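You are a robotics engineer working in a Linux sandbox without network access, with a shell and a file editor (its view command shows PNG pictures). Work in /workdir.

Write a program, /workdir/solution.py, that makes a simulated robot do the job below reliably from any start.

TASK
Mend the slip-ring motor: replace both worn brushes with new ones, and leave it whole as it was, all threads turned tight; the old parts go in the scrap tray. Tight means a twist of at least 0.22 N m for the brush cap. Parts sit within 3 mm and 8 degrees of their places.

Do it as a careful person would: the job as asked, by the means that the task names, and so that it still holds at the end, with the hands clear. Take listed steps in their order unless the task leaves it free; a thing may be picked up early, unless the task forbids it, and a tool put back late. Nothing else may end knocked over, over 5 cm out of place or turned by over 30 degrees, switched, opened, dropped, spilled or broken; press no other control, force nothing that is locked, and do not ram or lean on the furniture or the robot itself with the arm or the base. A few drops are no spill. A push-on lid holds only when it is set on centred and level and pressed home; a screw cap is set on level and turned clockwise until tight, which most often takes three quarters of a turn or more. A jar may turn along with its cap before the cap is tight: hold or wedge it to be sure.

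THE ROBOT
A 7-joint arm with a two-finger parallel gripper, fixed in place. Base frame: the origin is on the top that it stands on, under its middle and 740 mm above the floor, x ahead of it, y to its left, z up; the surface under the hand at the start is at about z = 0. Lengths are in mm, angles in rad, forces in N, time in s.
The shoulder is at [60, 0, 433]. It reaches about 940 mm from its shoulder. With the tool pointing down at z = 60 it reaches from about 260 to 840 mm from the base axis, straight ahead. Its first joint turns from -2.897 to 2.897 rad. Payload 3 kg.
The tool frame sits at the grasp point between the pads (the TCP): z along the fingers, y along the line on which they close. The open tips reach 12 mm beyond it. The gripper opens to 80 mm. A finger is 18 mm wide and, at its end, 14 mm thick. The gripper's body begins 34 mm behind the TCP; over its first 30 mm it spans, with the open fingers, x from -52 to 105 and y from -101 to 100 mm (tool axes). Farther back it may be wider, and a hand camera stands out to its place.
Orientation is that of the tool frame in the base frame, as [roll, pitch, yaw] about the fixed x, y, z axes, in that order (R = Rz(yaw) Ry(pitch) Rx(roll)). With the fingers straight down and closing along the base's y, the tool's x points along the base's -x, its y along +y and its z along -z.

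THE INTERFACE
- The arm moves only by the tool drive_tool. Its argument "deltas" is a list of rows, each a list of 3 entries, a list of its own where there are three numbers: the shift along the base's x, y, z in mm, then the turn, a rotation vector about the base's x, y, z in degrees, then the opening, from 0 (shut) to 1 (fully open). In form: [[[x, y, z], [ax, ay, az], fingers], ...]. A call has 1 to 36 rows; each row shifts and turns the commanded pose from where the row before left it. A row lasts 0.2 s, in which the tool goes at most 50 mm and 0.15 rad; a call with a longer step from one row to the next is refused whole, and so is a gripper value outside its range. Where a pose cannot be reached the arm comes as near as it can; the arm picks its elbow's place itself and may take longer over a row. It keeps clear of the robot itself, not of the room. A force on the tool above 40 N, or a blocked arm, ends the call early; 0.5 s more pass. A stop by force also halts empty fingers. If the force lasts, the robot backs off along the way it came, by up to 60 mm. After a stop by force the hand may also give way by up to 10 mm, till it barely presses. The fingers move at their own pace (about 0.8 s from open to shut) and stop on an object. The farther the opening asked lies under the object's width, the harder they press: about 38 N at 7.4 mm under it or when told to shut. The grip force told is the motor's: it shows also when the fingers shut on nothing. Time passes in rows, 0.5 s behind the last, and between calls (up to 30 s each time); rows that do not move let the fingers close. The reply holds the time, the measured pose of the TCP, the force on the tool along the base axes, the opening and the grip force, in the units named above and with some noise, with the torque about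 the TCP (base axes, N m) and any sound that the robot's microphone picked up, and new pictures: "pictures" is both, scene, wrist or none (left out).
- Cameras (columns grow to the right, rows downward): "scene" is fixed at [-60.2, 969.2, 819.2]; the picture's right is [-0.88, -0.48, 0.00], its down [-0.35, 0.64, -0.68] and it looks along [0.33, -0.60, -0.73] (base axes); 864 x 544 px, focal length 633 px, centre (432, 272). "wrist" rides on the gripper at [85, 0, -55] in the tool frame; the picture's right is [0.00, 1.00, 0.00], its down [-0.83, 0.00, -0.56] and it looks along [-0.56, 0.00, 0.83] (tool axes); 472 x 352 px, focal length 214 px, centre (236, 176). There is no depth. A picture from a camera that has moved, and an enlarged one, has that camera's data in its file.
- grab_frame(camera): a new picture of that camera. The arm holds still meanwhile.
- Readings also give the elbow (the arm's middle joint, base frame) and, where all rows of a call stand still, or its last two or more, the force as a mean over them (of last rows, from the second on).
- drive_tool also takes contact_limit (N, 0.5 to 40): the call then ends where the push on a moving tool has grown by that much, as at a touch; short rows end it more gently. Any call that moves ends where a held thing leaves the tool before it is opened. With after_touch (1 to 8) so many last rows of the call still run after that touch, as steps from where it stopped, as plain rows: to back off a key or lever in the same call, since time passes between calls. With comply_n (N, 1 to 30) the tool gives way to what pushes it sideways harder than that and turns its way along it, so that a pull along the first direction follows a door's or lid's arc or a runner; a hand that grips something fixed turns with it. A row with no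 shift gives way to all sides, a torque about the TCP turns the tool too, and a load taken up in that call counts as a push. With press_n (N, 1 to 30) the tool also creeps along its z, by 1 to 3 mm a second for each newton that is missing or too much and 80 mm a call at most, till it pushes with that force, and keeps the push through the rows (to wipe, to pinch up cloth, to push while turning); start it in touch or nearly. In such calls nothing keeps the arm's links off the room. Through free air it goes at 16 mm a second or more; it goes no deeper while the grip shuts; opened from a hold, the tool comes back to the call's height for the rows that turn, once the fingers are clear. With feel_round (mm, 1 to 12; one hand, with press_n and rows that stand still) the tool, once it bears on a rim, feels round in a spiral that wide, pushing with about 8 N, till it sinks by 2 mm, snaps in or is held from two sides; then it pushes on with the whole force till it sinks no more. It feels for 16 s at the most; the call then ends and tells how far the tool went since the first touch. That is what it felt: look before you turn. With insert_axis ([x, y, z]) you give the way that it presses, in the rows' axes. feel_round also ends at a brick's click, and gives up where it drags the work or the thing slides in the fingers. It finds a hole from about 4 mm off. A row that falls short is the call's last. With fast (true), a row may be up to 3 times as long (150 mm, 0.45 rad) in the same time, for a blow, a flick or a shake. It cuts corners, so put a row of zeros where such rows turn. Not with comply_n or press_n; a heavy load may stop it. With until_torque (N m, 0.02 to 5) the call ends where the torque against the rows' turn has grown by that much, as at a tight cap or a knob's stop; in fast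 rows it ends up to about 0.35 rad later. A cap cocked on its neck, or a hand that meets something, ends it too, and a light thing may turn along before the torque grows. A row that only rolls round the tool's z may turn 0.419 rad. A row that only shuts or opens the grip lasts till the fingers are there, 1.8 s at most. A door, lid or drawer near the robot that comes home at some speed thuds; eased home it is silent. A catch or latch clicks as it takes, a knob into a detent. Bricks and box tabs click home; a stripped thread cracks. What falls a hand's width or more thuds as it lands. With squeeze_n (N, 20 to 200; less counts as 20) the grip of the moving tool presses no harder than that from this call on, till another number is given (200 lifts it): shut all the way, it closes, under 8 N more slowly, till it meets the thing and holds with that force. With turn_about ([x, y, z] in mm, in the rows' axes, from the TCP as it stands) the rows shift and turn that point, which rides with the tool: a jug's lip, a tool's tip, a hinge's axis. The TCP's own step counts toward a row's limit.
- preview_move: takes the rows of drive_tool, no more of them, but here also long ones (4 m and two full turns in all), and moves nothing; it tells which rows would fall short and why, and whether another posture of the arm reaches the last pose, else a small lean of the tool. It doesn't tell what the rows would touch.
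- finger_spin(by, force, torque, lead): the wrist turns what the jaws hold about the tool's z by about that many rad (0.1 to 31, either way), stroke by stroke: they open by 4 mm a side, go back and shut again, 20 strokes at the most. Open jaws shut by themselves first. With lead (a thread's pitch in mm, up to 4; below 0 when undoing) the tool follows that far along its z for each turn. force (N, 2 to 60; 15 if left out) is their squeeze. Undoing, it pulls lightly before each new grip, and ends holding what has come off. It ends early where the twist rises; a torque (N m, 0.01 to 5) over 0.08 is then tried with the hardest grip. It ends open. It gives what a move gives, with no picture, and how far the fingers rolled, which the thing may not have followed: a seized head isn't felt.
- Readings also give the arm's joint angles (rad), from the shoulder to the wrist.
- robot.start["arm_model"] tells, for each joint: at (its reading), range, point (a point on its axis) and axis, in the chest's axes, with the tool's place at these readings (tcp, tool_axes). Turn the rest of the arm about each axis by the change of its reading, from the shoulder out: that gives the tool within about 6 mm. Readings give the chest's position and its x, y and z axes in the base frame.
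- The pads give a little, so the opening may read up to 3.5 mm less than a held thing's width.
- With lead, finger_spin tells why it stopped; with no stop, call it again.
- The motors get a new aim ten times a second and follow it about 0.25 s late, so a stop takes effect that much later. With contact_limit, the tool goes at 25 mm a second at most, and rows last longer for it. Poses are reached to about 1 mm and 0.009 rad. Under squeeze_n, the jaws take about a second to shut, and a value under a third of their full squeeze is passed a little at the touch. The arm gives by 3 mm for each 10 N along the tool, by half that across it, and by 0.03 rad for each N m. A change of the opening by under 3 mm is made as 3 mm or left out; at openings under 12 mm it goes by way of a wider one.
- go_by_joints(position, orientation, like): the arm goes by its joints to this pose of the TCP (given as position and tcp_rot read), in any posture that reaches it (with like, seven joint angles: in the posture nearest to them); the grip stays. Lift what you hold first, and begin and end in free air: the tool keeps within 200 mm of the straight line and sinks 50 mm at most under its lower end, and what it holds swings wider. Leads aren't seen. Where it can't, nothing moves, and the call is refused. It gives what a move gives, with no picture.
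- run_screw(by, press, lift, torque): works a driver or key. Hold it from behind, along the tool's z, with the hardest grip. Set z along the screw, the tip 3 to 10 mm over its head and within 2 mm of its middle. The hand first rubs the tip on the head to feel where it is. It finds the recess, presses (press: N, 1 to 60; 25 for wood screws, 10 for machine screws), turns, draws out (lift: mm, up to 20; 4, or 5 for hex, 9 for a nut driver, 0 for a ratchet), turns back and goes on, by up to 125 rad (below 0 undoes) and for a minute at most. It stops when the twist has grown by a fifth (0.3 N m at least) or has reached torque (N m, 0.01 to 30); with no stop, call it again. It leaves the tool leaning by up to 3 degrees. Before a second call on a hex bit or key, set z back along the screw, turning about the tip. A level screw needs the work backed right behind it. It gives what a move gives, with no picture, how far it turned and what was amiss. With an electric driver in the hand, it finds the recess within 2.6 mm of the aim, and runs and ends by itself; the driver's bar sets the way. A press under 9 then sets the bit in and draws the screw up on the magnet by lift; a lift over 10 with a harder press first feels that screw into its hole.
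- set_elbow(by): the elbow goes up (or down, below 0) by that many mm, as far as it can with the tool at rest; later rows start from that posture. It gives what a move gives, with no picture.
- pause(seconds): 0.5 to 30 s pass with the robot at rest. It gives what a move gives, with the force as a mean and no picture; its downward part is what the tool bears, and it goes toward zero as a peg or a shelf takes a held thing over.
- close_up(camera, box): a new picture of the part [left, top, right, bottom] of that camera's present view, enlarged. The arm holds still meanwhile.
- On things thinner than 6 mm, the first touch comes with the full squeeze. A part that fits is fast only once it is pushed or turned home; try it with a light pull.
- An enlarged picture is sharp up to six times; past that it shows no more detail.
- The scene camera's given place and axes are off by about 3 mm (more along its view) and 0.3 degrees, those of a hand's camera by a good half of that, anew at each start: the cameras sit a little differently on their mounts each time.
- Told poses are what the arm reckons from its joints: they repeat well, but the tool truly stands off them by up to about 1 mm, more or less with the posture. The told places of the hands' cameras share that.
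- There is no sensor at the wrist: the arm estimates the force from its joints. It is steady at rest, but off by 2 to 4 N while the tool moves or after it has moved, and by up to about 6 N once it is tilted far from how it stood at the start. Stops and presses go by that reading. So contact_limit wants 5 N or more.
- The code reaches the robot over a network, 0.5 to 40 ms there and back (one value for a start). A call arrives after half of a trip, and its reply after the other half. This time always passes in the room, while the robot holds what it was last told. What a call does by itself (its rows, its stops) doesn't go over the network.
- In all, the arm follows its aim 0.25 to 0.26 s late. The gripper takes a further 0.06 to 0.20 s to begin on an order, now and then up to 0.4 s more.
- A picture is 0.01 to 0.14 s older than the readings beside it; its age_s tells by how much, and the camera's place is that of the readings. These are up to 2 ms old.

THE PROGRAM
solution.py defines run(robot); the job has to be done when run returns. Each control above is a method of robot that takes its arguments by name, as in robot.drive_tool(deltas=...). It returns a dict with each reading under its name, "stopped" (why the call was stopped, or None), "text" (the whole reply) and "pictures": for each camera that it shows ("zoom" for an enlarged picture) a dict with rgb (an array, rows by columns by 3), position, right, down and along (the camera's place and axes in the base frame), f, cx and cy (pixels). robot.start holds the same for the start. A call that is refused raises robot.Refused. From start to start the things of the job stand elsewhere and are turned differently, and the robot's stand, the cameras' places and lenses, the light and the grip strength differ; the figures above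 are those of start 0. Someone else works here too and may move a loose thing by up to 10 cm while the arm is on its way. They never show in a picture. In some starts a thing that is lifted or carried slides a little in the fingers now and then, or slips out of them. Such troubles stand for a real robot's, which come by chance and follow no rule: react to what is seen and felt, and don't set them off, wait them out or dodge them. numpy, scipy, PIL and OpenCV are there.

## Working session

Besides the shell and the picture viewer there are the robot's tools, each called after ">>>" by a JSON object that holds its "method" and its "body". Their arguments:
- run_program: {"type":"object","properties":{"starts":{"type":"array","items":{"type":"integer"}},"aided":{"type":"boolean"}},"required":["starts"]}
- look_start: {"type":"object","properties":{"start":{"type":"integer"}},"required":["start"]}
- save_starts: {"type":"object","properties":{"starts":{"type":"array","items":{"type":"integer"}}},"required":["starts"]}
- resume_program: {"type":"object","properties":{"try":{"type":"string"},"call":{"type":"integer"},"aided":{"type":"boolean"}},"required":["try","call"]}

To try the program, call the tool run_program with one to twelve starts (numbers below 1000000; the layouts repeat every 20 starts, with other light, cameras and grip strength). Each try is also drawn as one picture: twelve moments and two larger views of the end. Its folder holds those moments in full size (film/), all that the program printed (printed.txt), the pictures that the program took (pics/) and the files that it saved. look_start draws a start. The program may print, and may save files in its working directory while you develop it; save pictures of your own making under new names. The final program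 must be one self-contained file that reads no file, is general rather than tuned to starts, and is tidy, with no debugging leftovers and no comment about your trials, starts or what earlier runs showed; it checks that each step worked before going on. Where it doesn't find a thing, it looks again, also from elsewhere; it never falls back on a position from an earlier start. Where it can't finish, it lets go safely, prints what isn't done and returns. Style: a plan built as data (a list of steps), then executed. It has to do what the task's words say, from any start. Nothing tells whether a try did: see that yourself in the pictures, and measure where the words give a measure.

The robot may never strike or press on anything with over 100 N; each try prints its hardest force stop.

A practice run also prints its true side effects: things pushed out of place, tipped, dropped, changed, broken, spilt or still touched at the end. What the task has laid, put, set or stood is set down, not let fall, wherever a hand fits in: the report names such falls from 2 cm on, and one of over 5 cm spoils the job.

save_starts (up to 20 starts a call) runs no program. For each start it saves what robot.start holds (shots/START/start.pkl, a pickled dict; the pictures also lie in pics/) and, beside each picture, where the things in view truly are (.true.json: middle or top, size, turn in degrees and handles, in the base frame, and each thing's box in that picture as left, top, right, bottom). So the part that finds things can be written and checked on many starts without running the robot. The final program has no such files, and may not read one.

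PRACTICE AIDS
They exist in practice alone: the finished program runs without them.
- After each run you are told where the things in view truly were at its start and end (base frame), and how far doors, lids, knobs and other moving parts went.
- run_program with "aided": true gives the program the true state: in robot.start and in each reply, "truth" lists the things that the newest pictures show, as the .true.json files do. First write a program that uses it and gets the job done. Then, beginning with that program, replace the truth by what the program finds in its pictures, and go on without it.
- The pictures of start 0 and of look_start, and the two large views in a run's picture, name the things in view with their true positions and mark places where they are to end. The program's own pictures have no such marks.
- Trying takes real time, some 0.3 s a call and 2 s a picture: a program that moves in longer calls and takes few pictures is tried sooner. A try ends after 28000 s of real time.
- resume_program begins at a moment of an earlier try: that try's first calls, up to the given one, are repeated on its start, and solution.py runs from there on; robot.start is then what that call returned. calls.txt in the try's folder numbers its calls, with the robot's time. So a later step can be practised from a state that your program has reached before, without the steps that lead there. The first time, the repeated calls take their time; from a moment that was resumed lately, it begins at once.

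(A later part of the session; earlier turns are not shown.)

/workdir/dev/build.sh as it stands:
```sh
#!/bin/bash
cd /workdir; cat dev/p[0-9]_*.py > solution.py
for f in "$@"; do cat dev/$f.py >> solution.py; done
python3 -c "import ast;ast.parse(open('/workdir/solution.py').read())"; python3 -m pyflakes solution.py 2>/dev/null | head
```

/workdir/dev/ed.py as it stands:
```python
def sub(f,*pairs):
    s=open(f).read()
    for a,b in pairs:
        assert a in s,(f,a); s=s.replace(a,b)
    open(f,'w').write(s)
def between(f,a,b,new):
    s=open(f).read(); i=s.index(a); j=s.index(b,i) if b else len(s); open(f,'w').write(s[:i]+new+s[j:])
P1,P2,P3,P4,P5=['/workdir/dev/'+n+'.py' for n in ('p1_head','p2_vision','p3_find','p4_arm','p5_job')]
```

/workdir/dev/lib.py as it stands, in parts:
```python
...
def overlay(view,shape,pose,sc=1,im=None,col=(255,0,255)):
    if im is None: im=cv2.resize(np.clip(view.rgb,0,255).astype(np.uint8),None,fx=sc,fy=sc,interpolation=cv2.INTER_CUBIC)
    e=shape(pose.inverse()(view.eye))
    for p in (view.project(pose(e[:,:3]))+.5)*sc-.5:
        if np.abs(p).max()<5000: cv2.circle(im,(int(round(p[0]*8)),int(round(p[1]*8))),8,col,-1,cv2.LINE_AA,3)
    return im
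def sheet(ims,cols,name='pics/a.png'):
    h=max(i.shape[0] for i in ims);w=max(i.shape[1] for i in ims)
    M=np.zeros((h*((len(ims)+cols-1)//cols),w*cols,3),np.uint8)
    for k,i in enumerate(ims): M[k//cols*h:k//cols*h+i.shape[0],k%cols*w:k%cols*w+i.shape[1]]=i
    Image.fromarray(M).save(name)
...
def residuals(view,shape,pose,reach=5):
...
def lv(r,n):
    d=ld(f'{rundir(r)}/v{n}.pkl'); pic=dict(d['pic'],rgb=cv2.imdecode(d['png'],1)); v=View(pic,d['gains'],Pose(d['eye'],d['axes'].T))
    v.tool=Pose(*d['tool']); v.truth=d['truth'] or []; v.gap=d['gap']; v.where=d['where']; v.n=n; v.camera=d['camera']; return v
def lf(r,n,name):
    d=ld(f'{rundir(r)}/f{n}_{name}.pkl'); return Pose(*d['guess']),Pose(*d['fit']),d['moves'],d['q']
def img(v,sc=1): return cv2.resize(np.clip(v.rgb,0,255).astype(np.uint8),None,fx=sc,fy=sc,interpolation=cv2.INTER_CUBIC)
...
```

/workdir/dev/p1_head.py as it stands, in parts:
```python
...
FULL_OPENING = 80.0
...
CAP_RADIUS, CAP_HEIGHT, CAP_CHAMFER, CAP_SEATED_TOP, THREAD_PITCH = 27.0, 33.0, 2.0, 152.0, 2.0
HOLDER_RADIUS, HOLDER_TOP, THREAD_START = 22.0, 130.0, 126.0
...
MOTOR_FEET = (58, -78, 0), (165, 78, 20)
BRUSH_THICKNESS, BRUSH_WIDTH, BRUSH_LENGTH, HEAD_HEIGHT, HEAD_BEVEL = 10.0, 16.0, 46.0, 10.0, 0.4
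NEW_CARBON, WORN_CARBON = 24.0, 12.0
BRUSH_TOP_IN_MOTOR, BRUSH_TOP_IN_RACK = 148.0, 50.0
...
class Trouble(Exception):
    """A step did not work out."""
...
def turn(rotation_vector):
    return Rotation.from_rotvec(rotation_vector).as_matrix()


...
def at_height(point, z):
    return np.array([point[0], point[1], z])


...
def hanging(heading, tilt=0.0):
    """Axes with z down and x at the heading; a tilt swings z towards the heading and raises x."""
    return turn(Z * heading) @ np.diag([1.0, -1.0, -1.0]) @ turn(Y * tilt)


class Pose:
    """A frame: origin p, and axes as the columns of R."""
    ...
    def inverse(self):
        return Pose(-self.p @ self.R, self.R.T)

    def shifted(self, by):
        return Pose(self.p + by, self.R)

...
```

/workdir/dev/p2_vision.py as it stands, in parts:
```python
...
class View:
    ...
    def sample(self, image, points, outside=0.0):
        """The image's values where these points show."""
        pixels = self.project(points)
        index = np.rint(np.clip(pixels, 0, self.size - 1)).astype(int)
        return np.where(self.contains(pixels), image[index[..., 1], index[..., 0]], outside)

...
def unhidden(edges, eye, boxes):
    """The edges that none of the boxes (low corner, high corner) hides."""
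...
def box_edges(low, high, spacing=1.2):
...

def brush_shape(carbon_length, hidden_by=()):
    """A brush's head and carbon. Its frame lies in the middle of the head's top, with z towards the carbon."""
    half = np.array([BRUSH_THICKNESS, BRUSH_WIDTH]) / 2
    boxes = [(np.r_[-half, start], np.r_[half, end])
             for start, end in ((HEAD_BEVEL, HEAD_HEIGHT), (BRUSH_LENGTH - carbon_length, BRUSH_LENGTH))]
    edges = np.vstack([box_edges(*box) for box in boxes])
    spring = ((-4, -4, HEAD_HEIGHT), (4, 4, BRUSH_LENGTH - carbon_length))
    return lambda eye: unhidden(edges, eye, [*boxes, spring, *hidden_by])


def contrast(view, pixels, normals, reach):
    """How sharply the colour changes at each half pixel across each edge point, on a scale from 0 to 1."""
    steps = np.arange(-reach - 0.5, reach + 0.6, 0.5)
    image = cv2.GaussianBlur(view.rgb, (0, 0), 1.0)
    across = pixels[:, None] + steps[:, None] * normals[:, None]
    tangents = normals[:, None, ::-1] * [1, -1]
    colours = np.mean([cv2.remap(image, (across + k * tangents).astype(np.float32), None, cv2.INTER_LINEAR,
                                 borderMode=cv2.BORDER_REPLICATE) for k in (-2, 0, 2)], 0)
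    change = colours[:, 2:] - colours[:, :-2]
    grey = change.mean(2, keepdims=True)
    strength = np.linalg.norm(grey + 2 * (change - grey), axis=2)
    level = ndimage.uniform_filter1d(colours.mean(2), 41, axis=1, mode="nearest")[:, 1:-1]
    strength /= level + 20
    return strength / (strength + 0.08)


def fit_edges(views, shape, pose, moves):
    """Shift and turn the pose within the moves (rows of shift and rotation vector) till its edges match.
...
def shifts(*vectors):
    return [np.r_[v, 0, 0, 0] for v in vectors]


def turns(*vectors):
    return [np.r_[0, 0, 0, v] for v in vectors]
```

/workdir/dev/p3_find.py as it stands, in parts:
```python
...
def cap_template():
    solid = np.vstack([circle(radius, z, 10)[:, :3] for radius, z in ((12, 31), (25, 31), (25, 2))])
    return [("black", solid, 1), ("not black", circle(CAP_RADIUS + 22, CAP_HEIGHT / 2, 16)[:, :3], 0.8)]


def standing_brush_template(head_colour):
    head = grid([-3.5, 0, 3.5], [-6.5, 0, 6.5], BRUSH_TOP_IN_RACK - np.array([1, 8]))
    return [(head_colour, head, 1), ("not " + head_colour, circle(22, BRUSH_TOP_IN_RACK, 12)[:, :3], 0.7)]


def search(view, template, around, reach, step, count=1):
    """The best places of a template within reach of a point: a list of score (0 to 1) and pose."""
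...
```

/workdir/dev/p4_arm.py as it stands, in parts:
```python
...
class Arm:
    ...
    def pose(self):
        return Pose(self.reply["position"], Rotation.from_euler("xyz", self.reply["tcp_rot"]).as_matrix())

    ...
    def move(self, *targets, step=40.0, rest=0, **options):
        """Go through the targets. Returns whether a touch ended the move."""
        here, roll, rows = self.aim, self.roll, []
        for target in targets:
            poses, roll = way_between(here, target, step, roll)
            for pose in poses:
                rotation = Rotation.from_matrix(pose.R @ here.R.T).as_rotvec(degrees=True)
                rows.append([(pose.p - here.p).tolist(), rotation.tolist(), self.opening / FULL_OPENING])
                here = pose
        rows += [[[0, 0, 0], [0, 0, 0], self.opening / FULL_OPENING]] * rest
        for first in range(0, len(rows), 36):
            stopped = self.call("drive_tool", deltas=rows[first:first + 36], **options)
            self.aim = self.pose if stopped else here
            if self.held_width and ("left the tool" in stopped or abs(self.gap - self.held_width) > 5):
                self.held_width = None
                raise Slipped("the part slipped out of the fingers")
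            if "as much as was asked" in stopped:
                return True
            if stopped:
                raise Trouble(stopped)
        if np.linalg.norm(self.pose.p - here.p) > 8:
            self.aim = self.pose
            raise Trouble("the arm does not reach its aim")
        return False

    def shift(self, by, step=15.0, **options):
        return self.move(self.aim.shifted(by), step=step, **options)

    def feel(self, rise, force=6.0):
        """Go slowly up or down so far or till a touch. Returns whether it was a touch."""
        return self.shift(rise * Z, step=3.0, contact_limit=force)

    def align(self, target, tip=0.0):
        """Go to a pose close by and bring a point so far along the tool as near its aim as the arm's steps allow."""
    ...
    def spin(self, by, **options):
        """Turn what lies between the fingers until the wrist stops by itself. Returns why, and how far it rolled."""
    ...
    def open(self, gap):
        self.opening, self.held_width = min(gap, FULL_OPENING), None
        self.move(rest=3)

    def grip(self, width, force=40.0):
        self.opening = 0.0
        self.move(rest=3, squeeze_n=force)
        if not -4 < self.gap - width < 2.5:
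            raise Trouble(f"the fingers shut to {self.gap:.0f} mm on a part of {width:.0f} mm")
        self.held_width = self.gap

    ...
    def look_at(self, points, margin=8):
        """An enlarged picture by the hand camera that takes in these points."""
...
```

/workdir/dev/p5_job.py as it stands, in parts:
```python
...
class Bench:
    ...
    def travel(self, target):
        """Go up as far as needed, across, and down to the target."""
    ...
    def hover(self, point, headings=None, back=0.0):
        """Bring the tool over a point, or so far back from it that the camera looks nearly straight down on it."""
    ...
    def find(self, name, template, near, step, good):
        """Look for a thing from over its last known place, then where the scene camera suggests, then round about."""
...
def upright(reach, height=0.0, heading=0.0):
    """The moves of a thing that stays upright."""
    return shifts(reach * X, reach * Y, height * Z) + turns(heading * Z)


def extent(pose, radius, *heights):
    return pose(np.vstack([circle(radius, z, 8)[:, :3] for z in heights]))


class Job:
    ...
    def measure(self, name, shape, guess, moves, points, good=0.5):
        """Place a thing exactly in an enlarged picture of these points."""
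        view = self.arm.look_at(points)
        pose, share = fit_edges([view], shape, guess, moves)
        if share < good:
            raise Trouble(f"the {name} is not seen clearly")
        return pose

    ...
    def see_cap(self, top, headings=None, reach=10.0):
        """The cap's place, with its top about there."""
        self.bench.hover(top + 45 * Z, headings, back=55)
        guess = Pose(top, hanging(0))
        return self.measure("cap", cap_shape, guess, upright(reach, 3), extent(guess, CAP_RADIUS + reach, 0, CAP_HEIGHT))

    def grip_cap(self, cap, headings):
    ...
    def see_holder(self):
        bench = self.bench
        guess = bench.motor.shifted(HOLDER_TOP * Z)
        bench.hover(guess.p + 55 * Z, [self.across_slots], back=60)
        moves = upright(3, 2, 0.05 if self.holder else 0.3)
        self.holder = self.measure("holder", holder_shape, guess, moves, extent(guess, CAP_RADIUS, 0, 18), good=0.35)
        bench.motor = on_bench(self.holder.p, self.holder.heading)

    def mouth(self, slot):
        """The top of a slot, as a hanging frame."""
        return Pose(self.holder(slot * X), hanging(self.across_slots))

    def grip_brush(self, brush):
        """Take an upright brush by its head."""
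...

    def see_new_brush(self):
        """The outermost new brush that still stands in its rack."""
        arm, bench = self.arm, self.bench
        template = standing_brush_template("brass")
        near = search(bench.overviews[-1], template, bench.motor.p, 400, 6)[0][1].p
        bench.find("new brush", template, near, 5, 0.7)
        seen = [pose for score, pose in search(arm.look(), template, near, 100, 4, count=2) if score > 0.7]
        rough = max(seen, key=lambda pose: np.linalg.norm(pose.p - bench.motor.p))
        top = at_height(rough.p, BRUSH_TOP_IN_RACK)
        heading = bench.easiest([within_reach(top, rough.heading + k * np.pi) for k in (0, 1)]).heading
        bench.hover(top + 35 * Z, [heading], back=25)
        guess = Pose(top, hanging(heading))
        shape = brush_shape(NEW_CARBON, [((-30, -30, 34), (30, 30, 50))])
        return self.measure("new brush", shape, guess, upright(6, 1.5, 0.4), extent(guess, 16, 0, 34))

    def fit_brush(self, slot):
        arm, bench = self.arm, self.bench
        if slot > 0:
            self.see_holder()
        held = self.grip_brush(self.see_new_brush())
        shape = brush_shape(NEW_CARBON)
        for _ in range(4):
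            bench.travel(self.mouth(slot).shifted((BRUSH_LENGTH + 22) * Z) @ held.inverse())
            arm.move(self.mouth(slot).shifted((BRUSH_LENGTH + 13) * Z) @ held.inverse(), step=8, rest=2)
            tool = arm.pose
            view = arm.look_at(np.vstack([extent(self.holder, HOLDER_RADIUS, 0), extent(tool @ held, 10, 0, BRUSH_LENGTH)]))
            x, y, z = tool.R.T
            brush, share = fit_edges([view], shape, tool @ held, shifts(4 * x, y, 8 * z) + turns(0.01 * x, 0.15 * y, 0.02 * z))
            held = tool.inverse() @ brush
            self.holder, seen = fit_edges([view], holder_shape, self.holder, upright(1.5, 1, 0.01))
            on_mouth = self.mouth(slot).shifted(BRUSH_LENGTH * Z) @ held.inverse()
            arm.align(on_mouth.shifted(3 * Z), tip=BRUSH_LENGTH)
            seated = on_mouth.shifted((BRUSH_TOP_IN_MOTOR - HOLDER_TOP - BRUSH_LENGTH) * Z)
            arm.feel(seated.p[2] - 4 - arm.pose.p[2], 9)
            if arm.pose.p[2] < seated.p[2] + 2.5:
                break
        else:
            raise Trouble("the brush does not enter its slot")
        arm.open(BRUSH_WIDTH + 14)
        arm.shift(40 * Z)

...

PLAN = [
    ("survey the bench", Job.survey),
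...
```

View /workdir/pics/a.png

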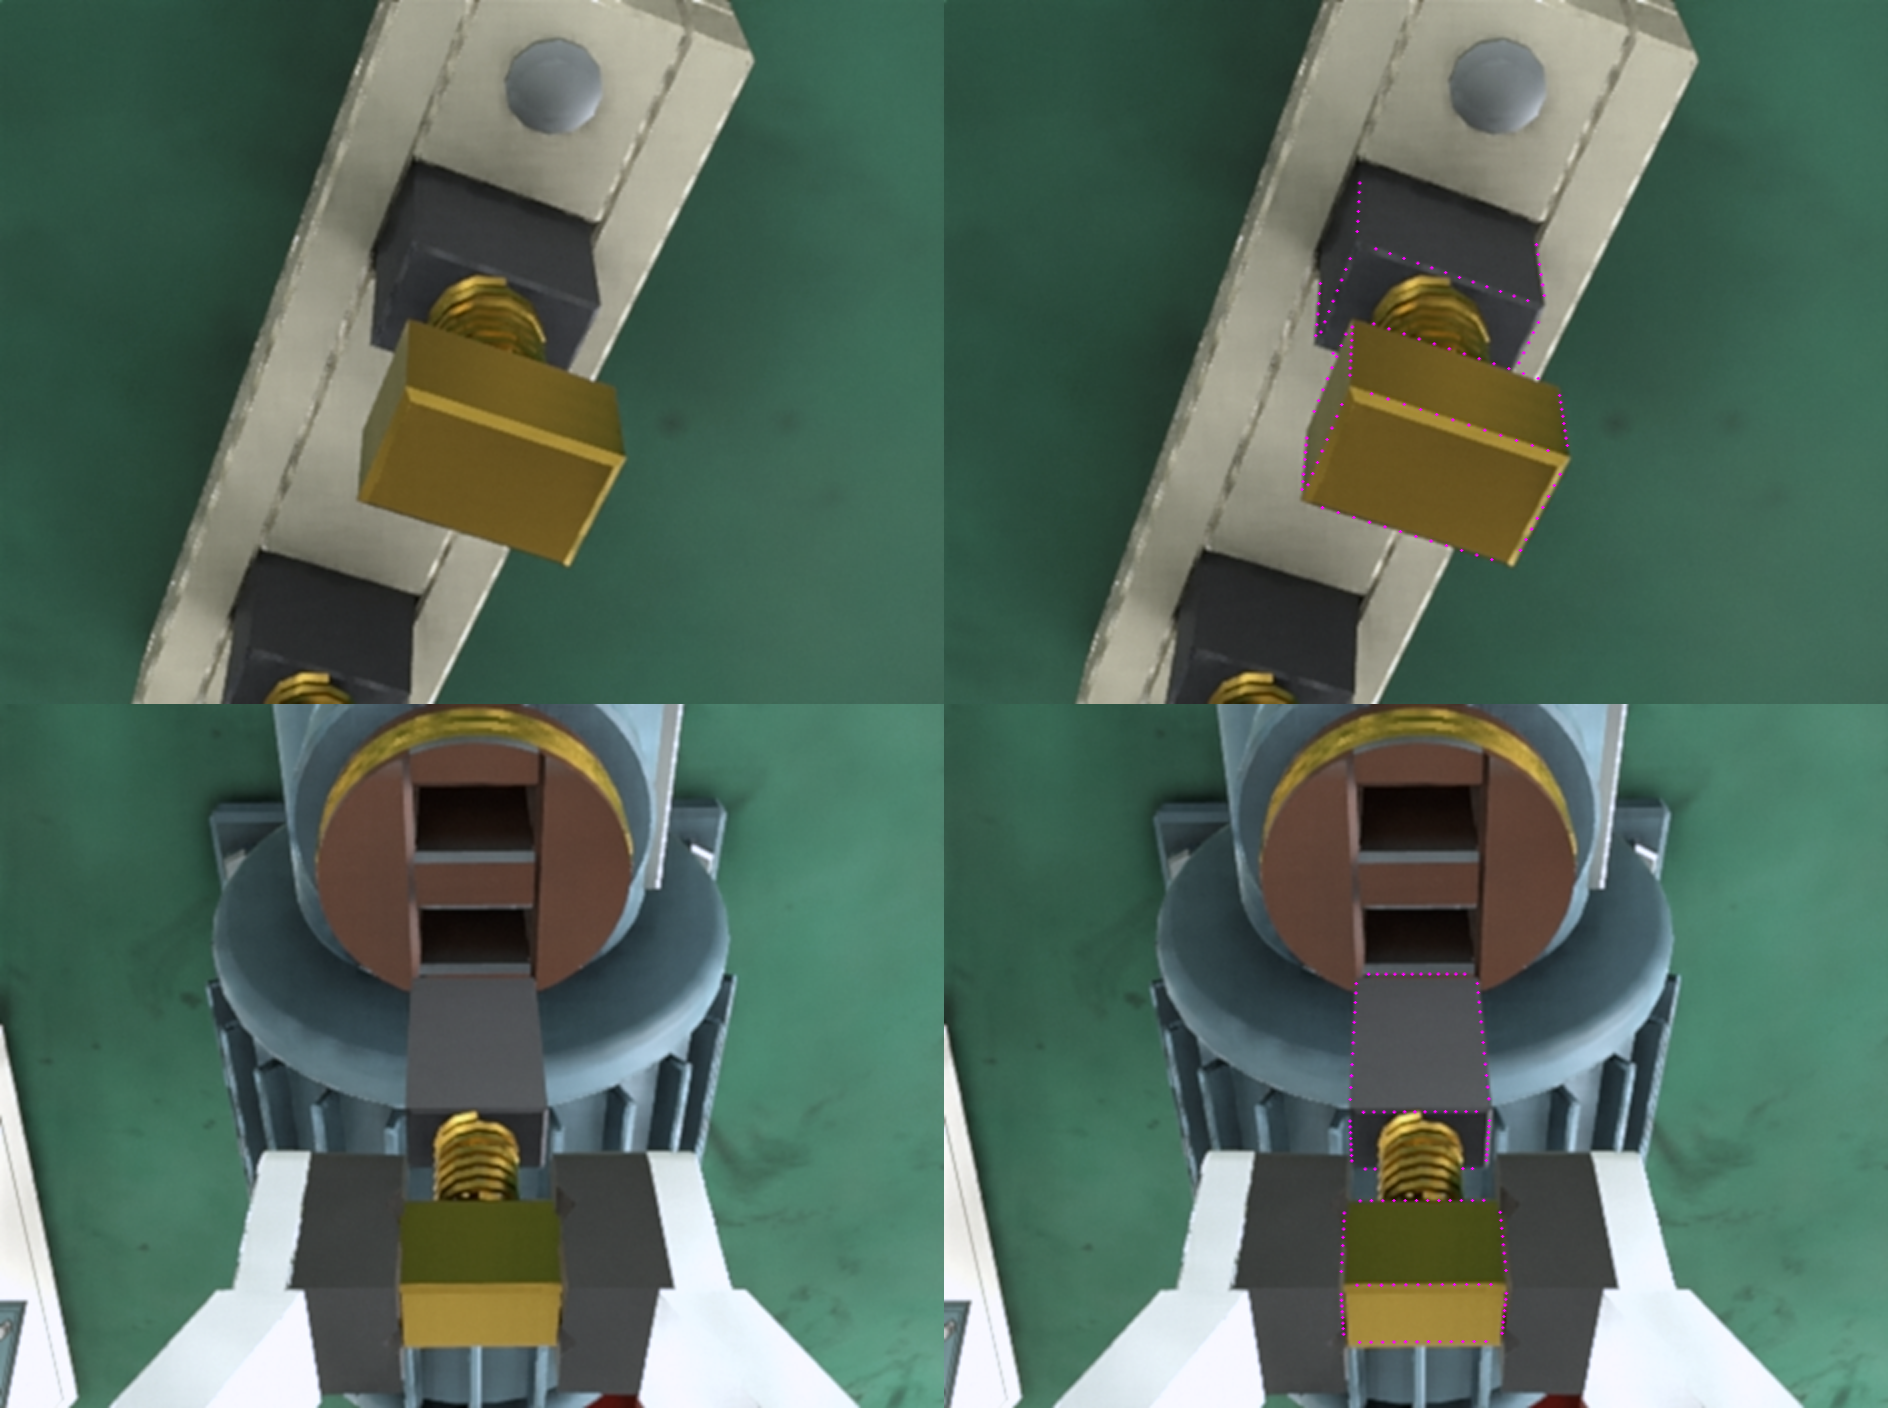

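```bash
cd /workdir; cat > /tmp/a.py <<'E'
exec(open('dev/lib.py').read())
sh=brush_shape(NEW_CARBON)
v=lv('018',15); g,F,m,q=lf('018',15,'brush_shape')
G=v.tool.inverse()@g; print(G.p, np.degrees(Rotation.from_matrix(G.R).as_rotvec()))
residuals(v,sh,g,9)
a=img(v,5); b=overlay(v,sh,g,5)
sheet([a[600:1700,800:1600],b[600:1700,800:1600]],2)
E
python3 /tmp/a.py; grep -v "look grab\|close_up" runs/018_start2/log.txt | sed 's/  */ /g' | grep -A22 "FIT brush_shape v14" | cut -c1-215
```

```text
[-0.3   0.01 -2.67] [ 0.03  0.   -0.2 ]
   ('*', -8.0, 0.4) 8 str 0.79 px -2.57 mm: y+0.50
   ('*', 8.0, 0.4) 8 str 0.81 px  1.43 mm: y-0.28
   (-5.0, '*', 0.4) 12 str 0.82 px -3.23 mm: x-1.14 z-0.68
   (5.0, '*', 0.4) 12 str 0.80 px -1.87 mm: x-0.58 z-0.39
   (5.0, '*', 10.0) 12 str 0.78 px -0.64 mm: x-0.20 z-0.16
   (5.0, -8.0, '*') 20 str 0.68 px  0.61 mm: y-0.14
   (5.0, 8.0, '*') 20 str 0.70 px  0.66 mm: y-0.15
   ('*', -8.0, 22.0) 8 str 0.77 px  0.46 mm: y-0.11
   ('*', 8.0, 22.0) 8 str 0.84 px  2.65 mm: y-0.61
   (-5.0, '*', 22.0) 4 str 0.69 px -1.02 mm: x-0.36 z-0.30
   (5.0, '*', 22.0) 12 str 0.83 px -3.54 mm: x-1.13 z-1.05
   (5.0, '*', 46.0) 12 str 0.84 px  3.13 mm: x+1.07 z+1.30
 FIT brush_shape v14 q0.86 p[369.79 187.8 49.97] h-89.8 moved[-1.26 0.73 -0.03] [ 0. 0. -20.81] | new brush [370.0, 188.0, 27.0] yaw -90.0 tilt 0 0.0s
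#64 174.4 fit_brush/grip_brush/open p[362.1 210.4 85. ] h-69.2 l[-0.01 0.03] n3 e[ 0.01 -0.01 0. ] F[-0.7, 0.0, -0.5] M-0.08 g30.4/0.0 q[ 0.3 0.1 -0.52] 
#65 176.2 fit_brush/grip_brush/travel p[370.1 187.6 79.3] h-90.0 l[0. 0.09] n6 e[ 0.31 -0.2 0.33] F[0.0, 0.3, 0.1] M-0.04 g30.4/0.0 q[ 0.36 -0.01 -0.27] 
#66 177.3 fit_brush/grip_brush/align p[369.8 187.4 66.9] h-90.0 l[0. 0.09] n3 e[ 0.01 -0.4 -0.07] F[-1.3, -0.2, -1.5] M0.03 g30.4/0.0 q[ 0.42 -0.07 -0.24] 
#67 178.2 fit_brush/grip_brush/align/shift p[369.8 187.5 66.9] h-90.0 l[0. 0.09] n2 e[ 0.02 -0.54 -0.11] F[-1.3, -0.3, -1.7] M0.03 g30.4/0.0 q[ 0.42 -0.07 -0.24] 
#68 180.1 fit_brush/grip_brush/feel/shift p[369.8 187.4 47.4] h-90.0 l[0. 0.09] n7 e[ 0.02 -0.64 0.39] F[-0.1, -0.4, -0.2] M-0.09 g30.4/0.0 q[ 0.52 -0.16 -0.21] 
#69 181.6 fit_brush/grip_brush/grip p[369.8 187.5 47.3] h-90.0 l[0. 0.03] n3 e[ 0.02 -0.54 0.29] F[-0.3, -0.4, -0.1] M-0.1 g15.4/38.3 q[ 0.52 -0.16 -0.21] 
#70 184.4 fit_brush/grip_brush/feel/shift p[370. 187.5 78.8] h-90.0 l[0. 0.09] n11 e[ 0.22 -0.54 -0.21] F[0.0, 0.3, -1.3] M-0.2 g15.4/37.5 q[ 0.36 -0.02 -0.27] 
#71 187.4 fit_brush/travel p[358.9 389.5 195.3] h-90.5 l[0.12 0.26] n12 e[-0.93 0.1 -0.39] F[-0.6, 0.6, -0.3] M0.07 g15.4/38.1 q[ 0.09 0.76 -0.26] 
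#72 188.8 fit_brush p[360.1 388.9 186.8] h-90.5 l[0.12 0.26] n4 e[ 0.27 -0.5 0.11] F[-0.1, 0.2, -0.8] M-0.17 g15.4/38.2 q[ 0.12 0.73 -0.24] 
 FIT brush_shape v15 q0.87 p[360.1 391.53 188.38] h-90.7 moved[-0. 2.34 -1.09] [-1. -0.5 -0.48] in tool [-2.63 0.03 -1.57] [0.54 0.99 0.28] | new brush [360.0, 390.0, 167.0] yaw -91.0 tilt 0 0.0s
 FIT holder_shape v15 q0.87 p[359.85 380.06 129.88] h90.0 moved[ 0.04 0.36 -0.47] [ 0. 0. -0.01] | new brush [360.0, 390.0, 167.0] yaw -91.0 tilt 0 0.0s
#74 189.8 fit_brush/align p[359.6 387.3 177.3] h-90.0 l[0.97 0.78] n2 e[-0.29 -0.16 0.03] F[-0.1, 0.1, -0.8] M-0.09 g15.4/38.2 q[ 0.12 0.71 -0.24] 
#75 190.8 fit_brush/align/shift p[360.2 387.8 177. ] h-90.0 l[0.97 0.78] n2 e[ 0.02 0.24 -0.24] F[-0.7, -0.1, -0.4] M-0.09 g15.4/38.2 q[ 0.12 0.71 -0.24] 
#76 193.3 fit_brush/feel/shift p[360. 388.6 153.1] h-89.9 l[1.09 0.78] n12 e[-0.18 1.04 10.59] F[-0.2, 1.3, 0.0] M-0.06 g15.4/37.1 q[ 0.18 0.63 -0.19] stopped in row 10: the force on the tool changed by as much as w
#77 194.9 fit_brush/travel p[359.2 386.2 196.2] h-89.5 l[0.8 0.38] n5 e[-0.69 -1.26 -0.07] F[-1.1, -0.6, -0.3] M-0.15 g15.4/37.4 q[ 0.08 0.76 -0.29] 
#78 196.2 fit_brush p[360. 385.9 187. ] h-89.5 l[0.8 0.38] n4 e[ 0.11 -1.56 -0.27] F[-0.1, -0.5, -0.8] M-0.22 g15.4/38.0 q[ 0.1 0.73 -0.27] 
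 FIT brush_shape v16 q0.84 p[359.85 389.44 187.54] h-89.9 moved[-0.1 0.93 -1.06] [ 2.14 -0.41 -0.07] in tool [-3.55 0.12 -0.49] [ 0.96 -1.14 0.34] | new brush [360.0, 388.0, 167.0] yaw -89.0 tilt 2 0.1s
 FIT holder_shape v16 q0.87 p[359.91 379.87 129.86] h89.9 moved[ 0.05 -0.19 -0.03] [ 0. 0. -0.05] | new brush [360.0, 388.0, 167.0] yaw -89.0 tilt 2 0.0s
#80 197.3 fit_brush/align p[360.7 384.8 178.3] h-89.5 l[-1.44 0.77] n2 e[ 0.65 -1.52 -0.13] F[-0.1, -0.2, 1.1] M0.07 g15.4/38.6 q[ 0.13 0.7 -0.25] 
#81 198.2 fit_brush/align/shift p[359.8 386. 178.8] h-89.5 l[-1.32 0.77] n2 e[ 0.23 -1.37 0.29] F[0.5, 0.3, -0.6] M0.04 g15.4/37.8 q[ 0.14 0.7 -0.25] 
#82 199.1 fit_brush/align/shift p[359.8 386. 178.8] h-89.5 l[-1.32 0.77] n2 e[ 0.17 -1.64 0.51] F[0.4, 0.2, -0.6] M0.04 g15.4/38.2 q[ 0.14 0.7 -0.25] 
#83 202.4 fit_brush/feel/shift p[359.9 388.5 147.3] h-89.6 l[-1.27 0.71] n12 e[0.27 0.86 4.37] F[0.4, 3.5, 0.0] M-0.08 g15.4/38.0 q[ 0.22 0.61 -0.18] stopped in row 12: the force on the tool changed by as much as wa
```

View /workdir/pics/a.png

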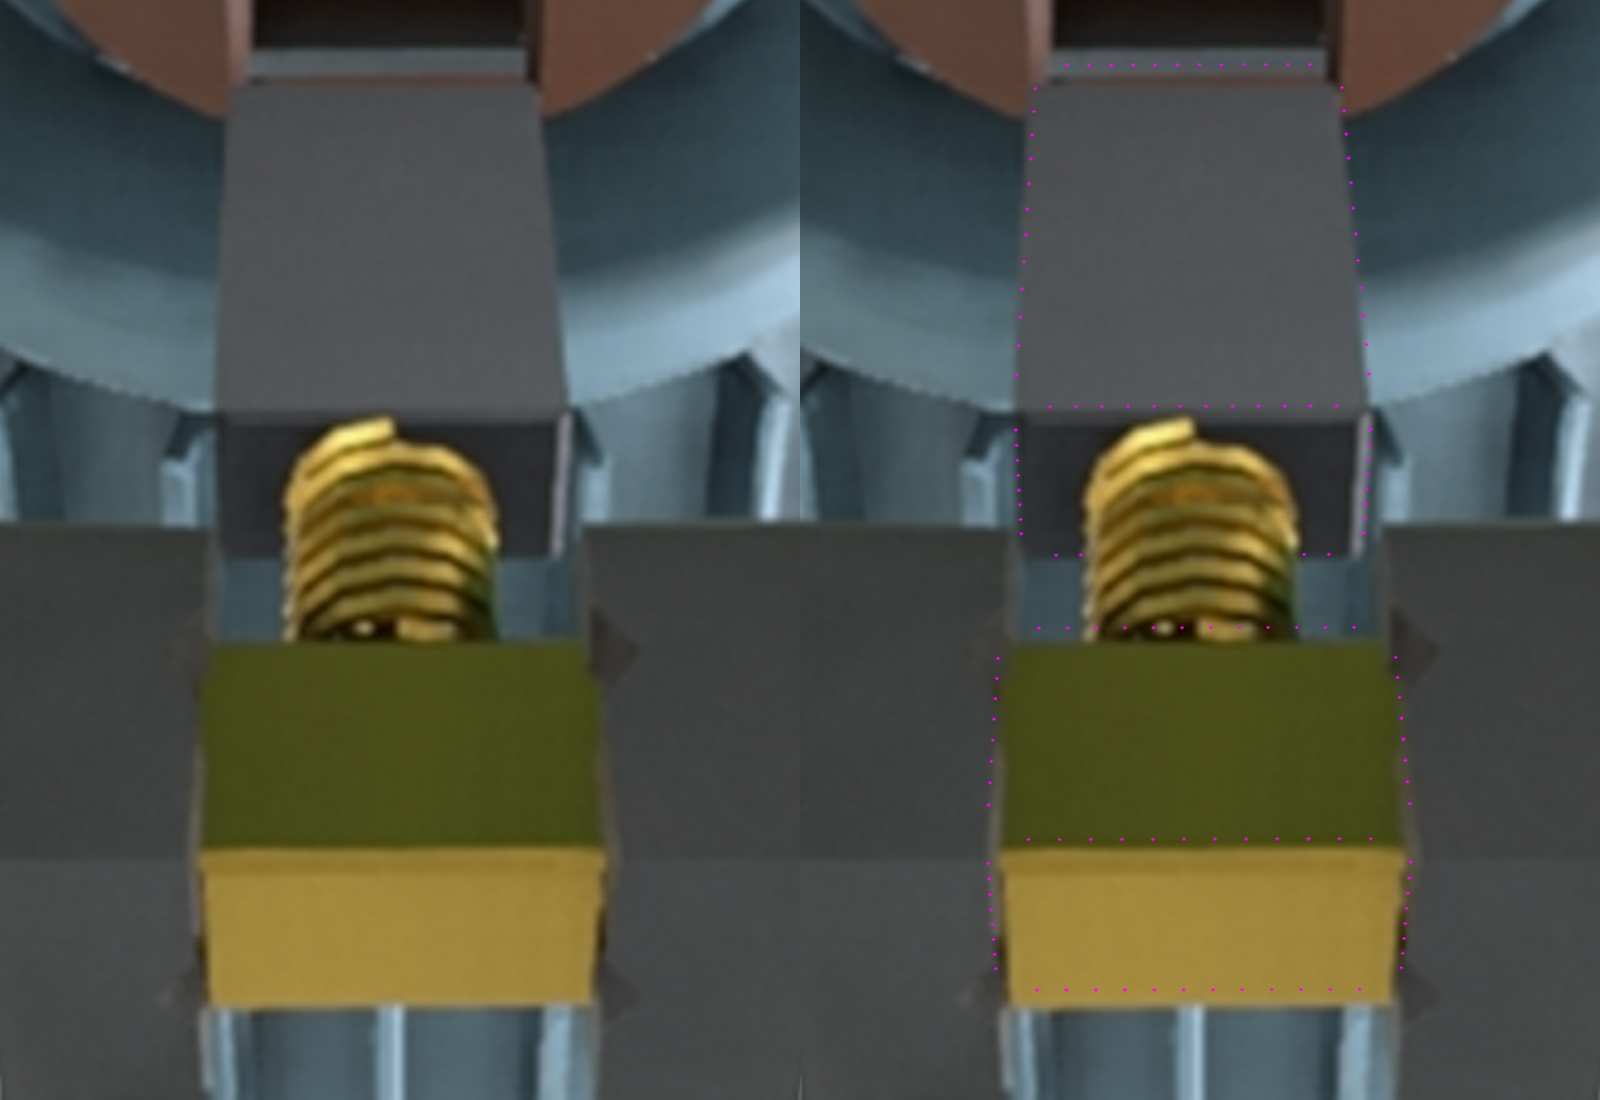

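```bash
cd /workdir; cat > /tmp/a.py <<'E'
exec(open('dev/lib.py').read())
ims=[img(lv('018',n)) for n in (6,7,9,8,10,12)]
sheet(ims,3)
for n in (7,9):
    v=lv('018',n); g,F,m,q=lf('018',n,'holder_shape')
    for name,p in (('head-',[-10,0,18]),('head+',[10,0,18]),('holder',[0,15,0]),('headside',[5,0,13])):
        P=F(np.array([p],float)); print(n,name,v.sample(v.red,P),v.sample(v.blue,P),v.sample(v.level,P))
E
python3 /tmp/a.py
```

```text
7 head- [0.23] [-0.28] [63.64]
7 head+ [0.24] [-0.28] [58.66]
7 holder [0.34] [-0.18] [70.98]
7 headside [0.2] [-0.25] [34.18]
9 head- [0.39] [-0.29] [43.75]
9 head+ [0.23] [-0.25] [62.13]
9 holder [0.34] [-0.17] [85.83]
9 headside [0.23] [-0.22] [39.76]
```

View /workdir/pics/a.png

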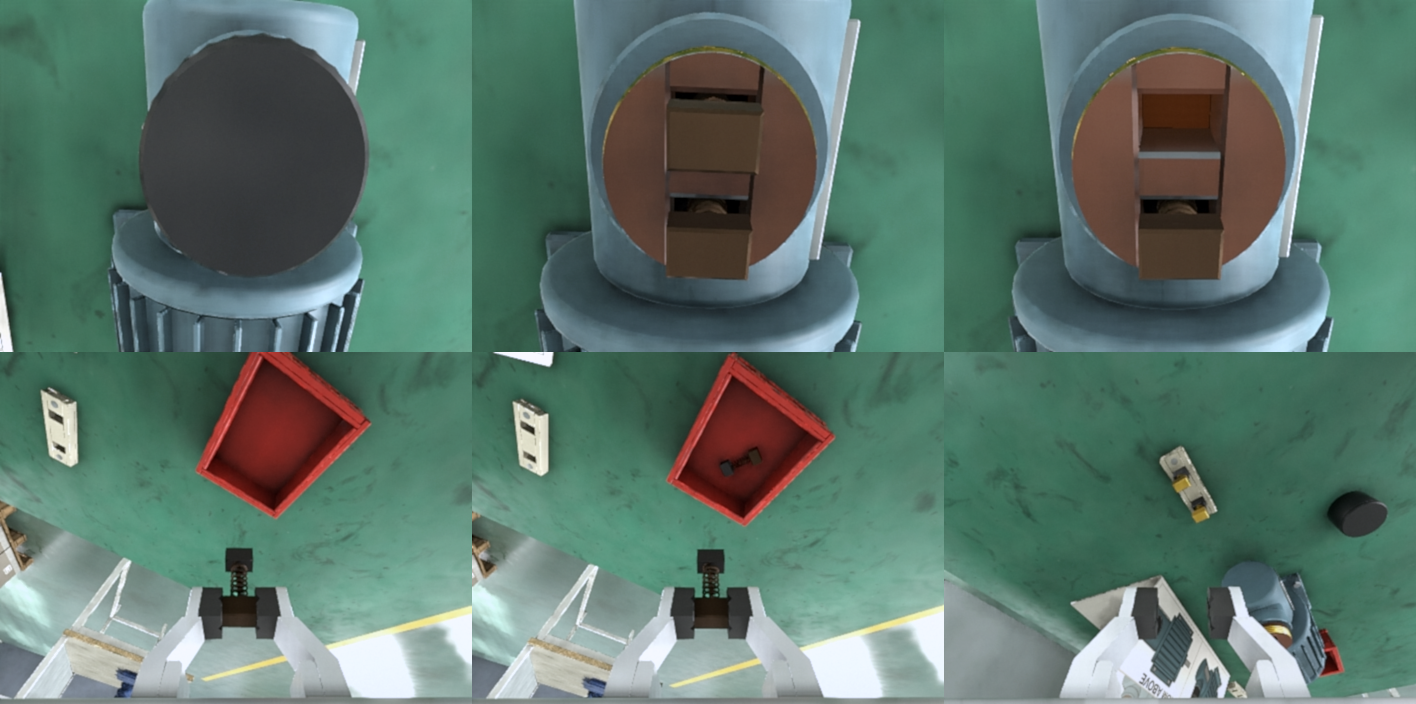

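```bash
cd /workdir; cat > /tmp/e.py <<'E'
exec(open('dev/ed.py').read())
sub(P4,('''            self.aim = self.pose if stopped else here
''','''            touched = "as much as was asked" in stopped
            if touched:
                self.aim = Pose(at_height(here.p, self.pose.p[2]), here.R)
            else:
                self.aim = self.pose if stopped else here
'''),('''            if "as much as was asked" in stopped:
                return True''','''            if touched:
                return True'''))
between(P2,'def brush_shape','def contrast','''def brush_shape(carbon_length, hidden_by=()):
    """A brush's head and carbon. Its frame lies in the middle of the head's top, with z towards the carbon."""
    half = np.array([BRUSH_THICKNESS, BRUSH_WIDTH]) / 2
    boxes = [(np.r_[-half, BEVEL], np.r_[half, HEAD_HEIGHT]),
             (np.r_[CARBON_PLAY - half, BRUSH_LENGTH - carbon_length], np.r_[half - CARBON_PLAY, BRUSH_LENGTH - 2 * BEVEL])]
    edges = np.vstack([box_edges(*box) for box in boxes])
    spring = ((-4, -4, HEAD_HEIGHT), (4, 4, BRUSH_LENGTH - carbon_length))
    return lambda eye: unhidden(edges, eye, [*boxes, spring, *hidden_by])


''')
sub(P1,('HEAD_HEIGHT, HEAD_BEVEL = 10.0, 16.0, 46.0, 10.0, 0.4','HEAD_HEIGHT, BEVEL = 10.0, 16.0, 46.0, 10.0, 0.4'),('NEW_CARBON, WORN_CARBON = 24.0, 12.0','NEW_CARBON, WORN_CARBON, CARBON_PLAY = 24.0, 12.0, 0.2'))
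between(P5,'    def see_new_brush','PLAN = [','''    def see_new_brush(self):
        """A new brush that still stands in its rack."""
        arm, bench = self.arm, self.bench
        template = standing_brush_template("brass")
        near = search(bench.overviews[-1], template, bench.motor.p, 400, 6)[0][1].p
        top = at_height(bench.find("new brush", template, near, 5, 0.7).p, BRUSH_TOP_IN_RACK)
        bench.hover(top + 35 * Z, [self.across_slots, self.across_slots + np.pi], back=25)
        guess = Pose(top, hanging(arm.aim.heading))
        shape = brush_shape(NEW_CARBON, [((-30, -30, 34), (30, 30, 50))])
        return self.measure("new brush", shape, guess, upright(6, 1.5, 0.3), extent(guess, 16, 0, 34))

    def fit_brush(self, slot):
        arm, bench = self.arm, self.bench
        if slot > 0:
            self.see_holder()
        held = self.grip_brush(self.see_new_brush())
        shape = brush_shape(NEW_CARBON, [((-9, side * 7.5 - 5 * (side < 0), -9), (9, side * 7.5 + 5 * (side > 0), 12)) for side in (-1, 1)])
        for _ in range(4):
            bench.travel(self.mouth(slot).shifted((BRUSH_LENGTH + 22) * Z) @ held.inverse())
            arm.move(self.mouth(slot).shifted((BRUSH_LENGTH + 13) * Z) @ held.inverse(), step=8, rest=2)
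            tool = arm.pose
            view = arm.look_at(np.vstack([extent(self.holder, HOLDER_RADIUS, 0), extent(tool @ held, 10, 0, BRUSH_LENGTH)]))
            x, y, z = tool.R.T
            brush, share = fit_edges([view], shape, tool @ held, shifts(y, 8 * z) + turns(0.15 * y))
            if np.linalg.norm(brush(BRUSH_LENGTH * Z) - (tool @ held)(BRUSH_LENGTH * Z)) > 2:
                held = tool.inverse() @ brush
            self.holder, seen = fit_edges([view], holder_shape, self.holder, upright(1.5, 1, 0.01))
            on_mouth = self.mouth(slot).shifted(BRUSH_LENGTH * Z) @ held.inverse()
            arm.align(on_mouth.shifted(3 * Z), tip=BRUSH_LENGTH)
            seated = on_mouth.shifted((BRUSH_TOP_IN_MOTOR - HOLDER_TOP - BRUSH_LENGTH) * Z)
            arm.feel(seated.p[2] - 4 - arm.pose.p[2], 9)
            if arm.pose.p[2] < seated.p[2] + 10:
                break
        else:
            raise Trouble("the brush does not enter its slot")
        arm.open(BRUSH_WIDTH + 14)
        arm.shift(40 * Z)

    def screw_cap_on(self):
        arm, bench = self.arm, self.bench
        self.see_holder()
        rough = bench.find("cap", cap_template(), self.cap_place, 8, 0.8)
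        cap = self.see_cap(at_height(rough.p, CAP_HEIGHT))
        self.grip_cap(cap, arm.pose.heading + np.arange(12) * np.pi / 6)
        held = arm.pose.inverse() @ Pose(cap.p, hanging(arm.pose.heading))
        arm.shift(30 * Z)
        start = Pose(self.holder((THREAD_START + CAP_HEIGHT - HOLDER_TOP) * Z), hanging(self.across_slots))
        bench.travel(start.shifted(45 * Z) @ held.inverse())
        tool = arm.pose
        x, y, z = tool.R.T
        cap = self.measure("cap", cap_shape, tool @ held, shifts(4 * x, y, 8 * z) + turns(0.1 * y), extent(tool @ held, CAP_RADIUS, 0, CAP_HEIGHT), good=0.3)
        on_thread = start @ held.inverse()
        arm.align(on_thread.shifted(28 * Z), tip=22)
        arm.feel(-32)
        if abs(arm.pose.p[2] - on_thread.p[2]) > 3:
            raise Trouble("the cap does not sit on its thread")
        stopped, rolled = arm.spin(28, force=10, torque=0.35)
        if "torque" not in stopped:
            raise Trouble("the cap does not come tight")
        arm.grip(2 * CAP_RADIUS, force=27)
        arm.move(Pose(arm.aim.p, turn(-0.4 * Z) @ arm.aim.R), rest=2)
        arm.open(FULL_OPENING)
        arm.shift(50 * Z)
        self.see_cap(bench.motor(CAP_SEATED_TOP * Z), [self.across_slots], reach=3)


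''')
E
python3 /tmp/e.py; dev/build.sh wrap
```

```text
(no output)
```

>>> {"method": "run_program", "body": {"starts": [2,3,4,5], "aided": true}}

```text
start 2: the program ran to its end; ended at 244 s after 116 calls; force stops 0; side effects: none; picture: runs/019_start2/film.png
truly, at the start (base frame, mm): new brush middle [370.0, 232.0, 27.0], turned -90.0 degrees; new brush middle [370.0, 188.0, 27.0], turned -90.0 degrees; brush cap middle [360.0, 380.0, 135.0], turned -90.0 degrees; scrap tray top [330.0, 710.0, 6.0], turned -90.0 degrees
truly, at the end (base frame, mm): new brush middle [360.0, 390.0, 125.0], turned -90.0 degrees; new brush middle [360.0, 370.0, 125.0], turned -90.0 degrees; worn brush middle [331.0, 696.0, 29.0], turned 60.0 degrees; worn brush middle [323.0, 719.0, 11.0], turned -147.0 degrees; scrap tray top [330.0, 711.0, 6.0], turned -90.0 degrees; scrap tray middle [330.0, 711.0, 20.0], turned -90.0 degrees
Not done: screw the cap on: the cap is not seen clearly
244s #116 screw_cap_on/see_cap/measure: the cap is not seen clearly

start 3: the program ran to its end; ended at 6 s after 11 calls; force stops 0; side effects: none; picture: runs/019_start3/film.png
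truly, at the start (base frame, mm): new brush middle [370.0, 182.0, 27.0], turned -90.0 degrees; new brush middle [370.0, 138.0, 27.0], turned -90.0 degrees; brush cap middle [360.0, 330.0, 135.0], turned -90.0 degrees; scrap tray top [330.0, 660.0, 6.0], turned -90.0 degrees
truly, at the end (base frame, mm): new brush middle [370.0, 182.0, 27.0], turned -90.0 degrees; new brush middle [370.0, 138.0, 27.0], turned -90.0 degrees; brush cap middle [360.0, 330.0, 135.0], turned -90.0 degrees; scrap tray top [330.0, 660.0, 6.0], turned -90.0 degrees
Not done: survey the bench: the motor is not found
6s #11 survey: the motor is not found

start 4: the program ran to its end; ended at 238 s after 118 calls; force stops 0; side effects: brush new2 is still touched; picture: runs/019_start4/film.png
truly, at the start (base frame, mm): new brush middle [270.0, 282.0, 27.0], turned -90.0 degrees; new brush middle [270.0, 238.0, 27.0], turned -90.0 degrees; brush cap middle [260.0, 430.0, 135.0], turned -90.0 degrees; scrap tray top [230.0, 760.0, 6.0], turned -90.0 degrees; leaflet middle [453.0, 565.0, 133.0], turned -95.0 degrees
truly, at the end (base frame, mm): new brush middle [260.0, 440.0, 125.0], turned -90.0 degrees; new brush middle [260.0, 420.0, 151.0], turned -90.0 degrees; brush cap middle [130.0, 330.0, 17.0], turned 60.0 degrees; worn brush middle [204.0, 760.0, 11.0], turned 4.0 degrees; worn brush middle [248.0, 760.0, 11.0], turned 84.0 degrees; scrap tray top [231.0, 761.0, 6.0], turned -91.0 degrees; leaflet middle [453.0, 565.0, 133.0], turned -95.0 degrees; scrap tray middle [231.0, 761.0, 20.0], turned -91.0 degrees
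Not done: fit the second new brush: the brush does not enter its slot
238s #118 fit_brush: the brush does not enter its slot

start 5: the program ran to its end; ended at 224 s after 105 calls; force stops 0; side effects: none; picture: runs/019_start5/film.png
truly, at the start (base frame, mm): new brush middle [370.0, 132.0, 27.0], turned -90.0 degrees; new brush middle [370.0, 88.0, 27.0], turned -90.0 degrees; brush cap middle [360.0, 280.0, 135.0], turned -90.0 degrees; scrap tray top [330.0, 610.0, 6.0], turned -90.0 degrees; leaflet middle [614.0, 256.0, 133.0], turned -84.0 degrees
truly, at the end (base frame, mm): new brush middle [360.0, 290.0, 125.0], turned -90.0 degrees; new brush middle [360.0, 270.0, 125.0], turned -90.0 degrees; brush cap middle [160.0, 312.0, 17.0], turned 56.0 degrees; worn brush middle [329.0, 592.0, 29.0], turned 60.0 degrees; worn brush middle [330.0, 627.0, 29.0], turned -30.0 degrees; scrap tray top [330.0, 610.0, 6.0], turned -90.0 degrees; scrap tray middle [330.0, 610.0, 20.0], turned -90.0 degrees
Not done: screw the cap on: the cap is not seen clearly
224s #105 screw_cap_on/see_cap/measure: the cap is not seen clearly
```

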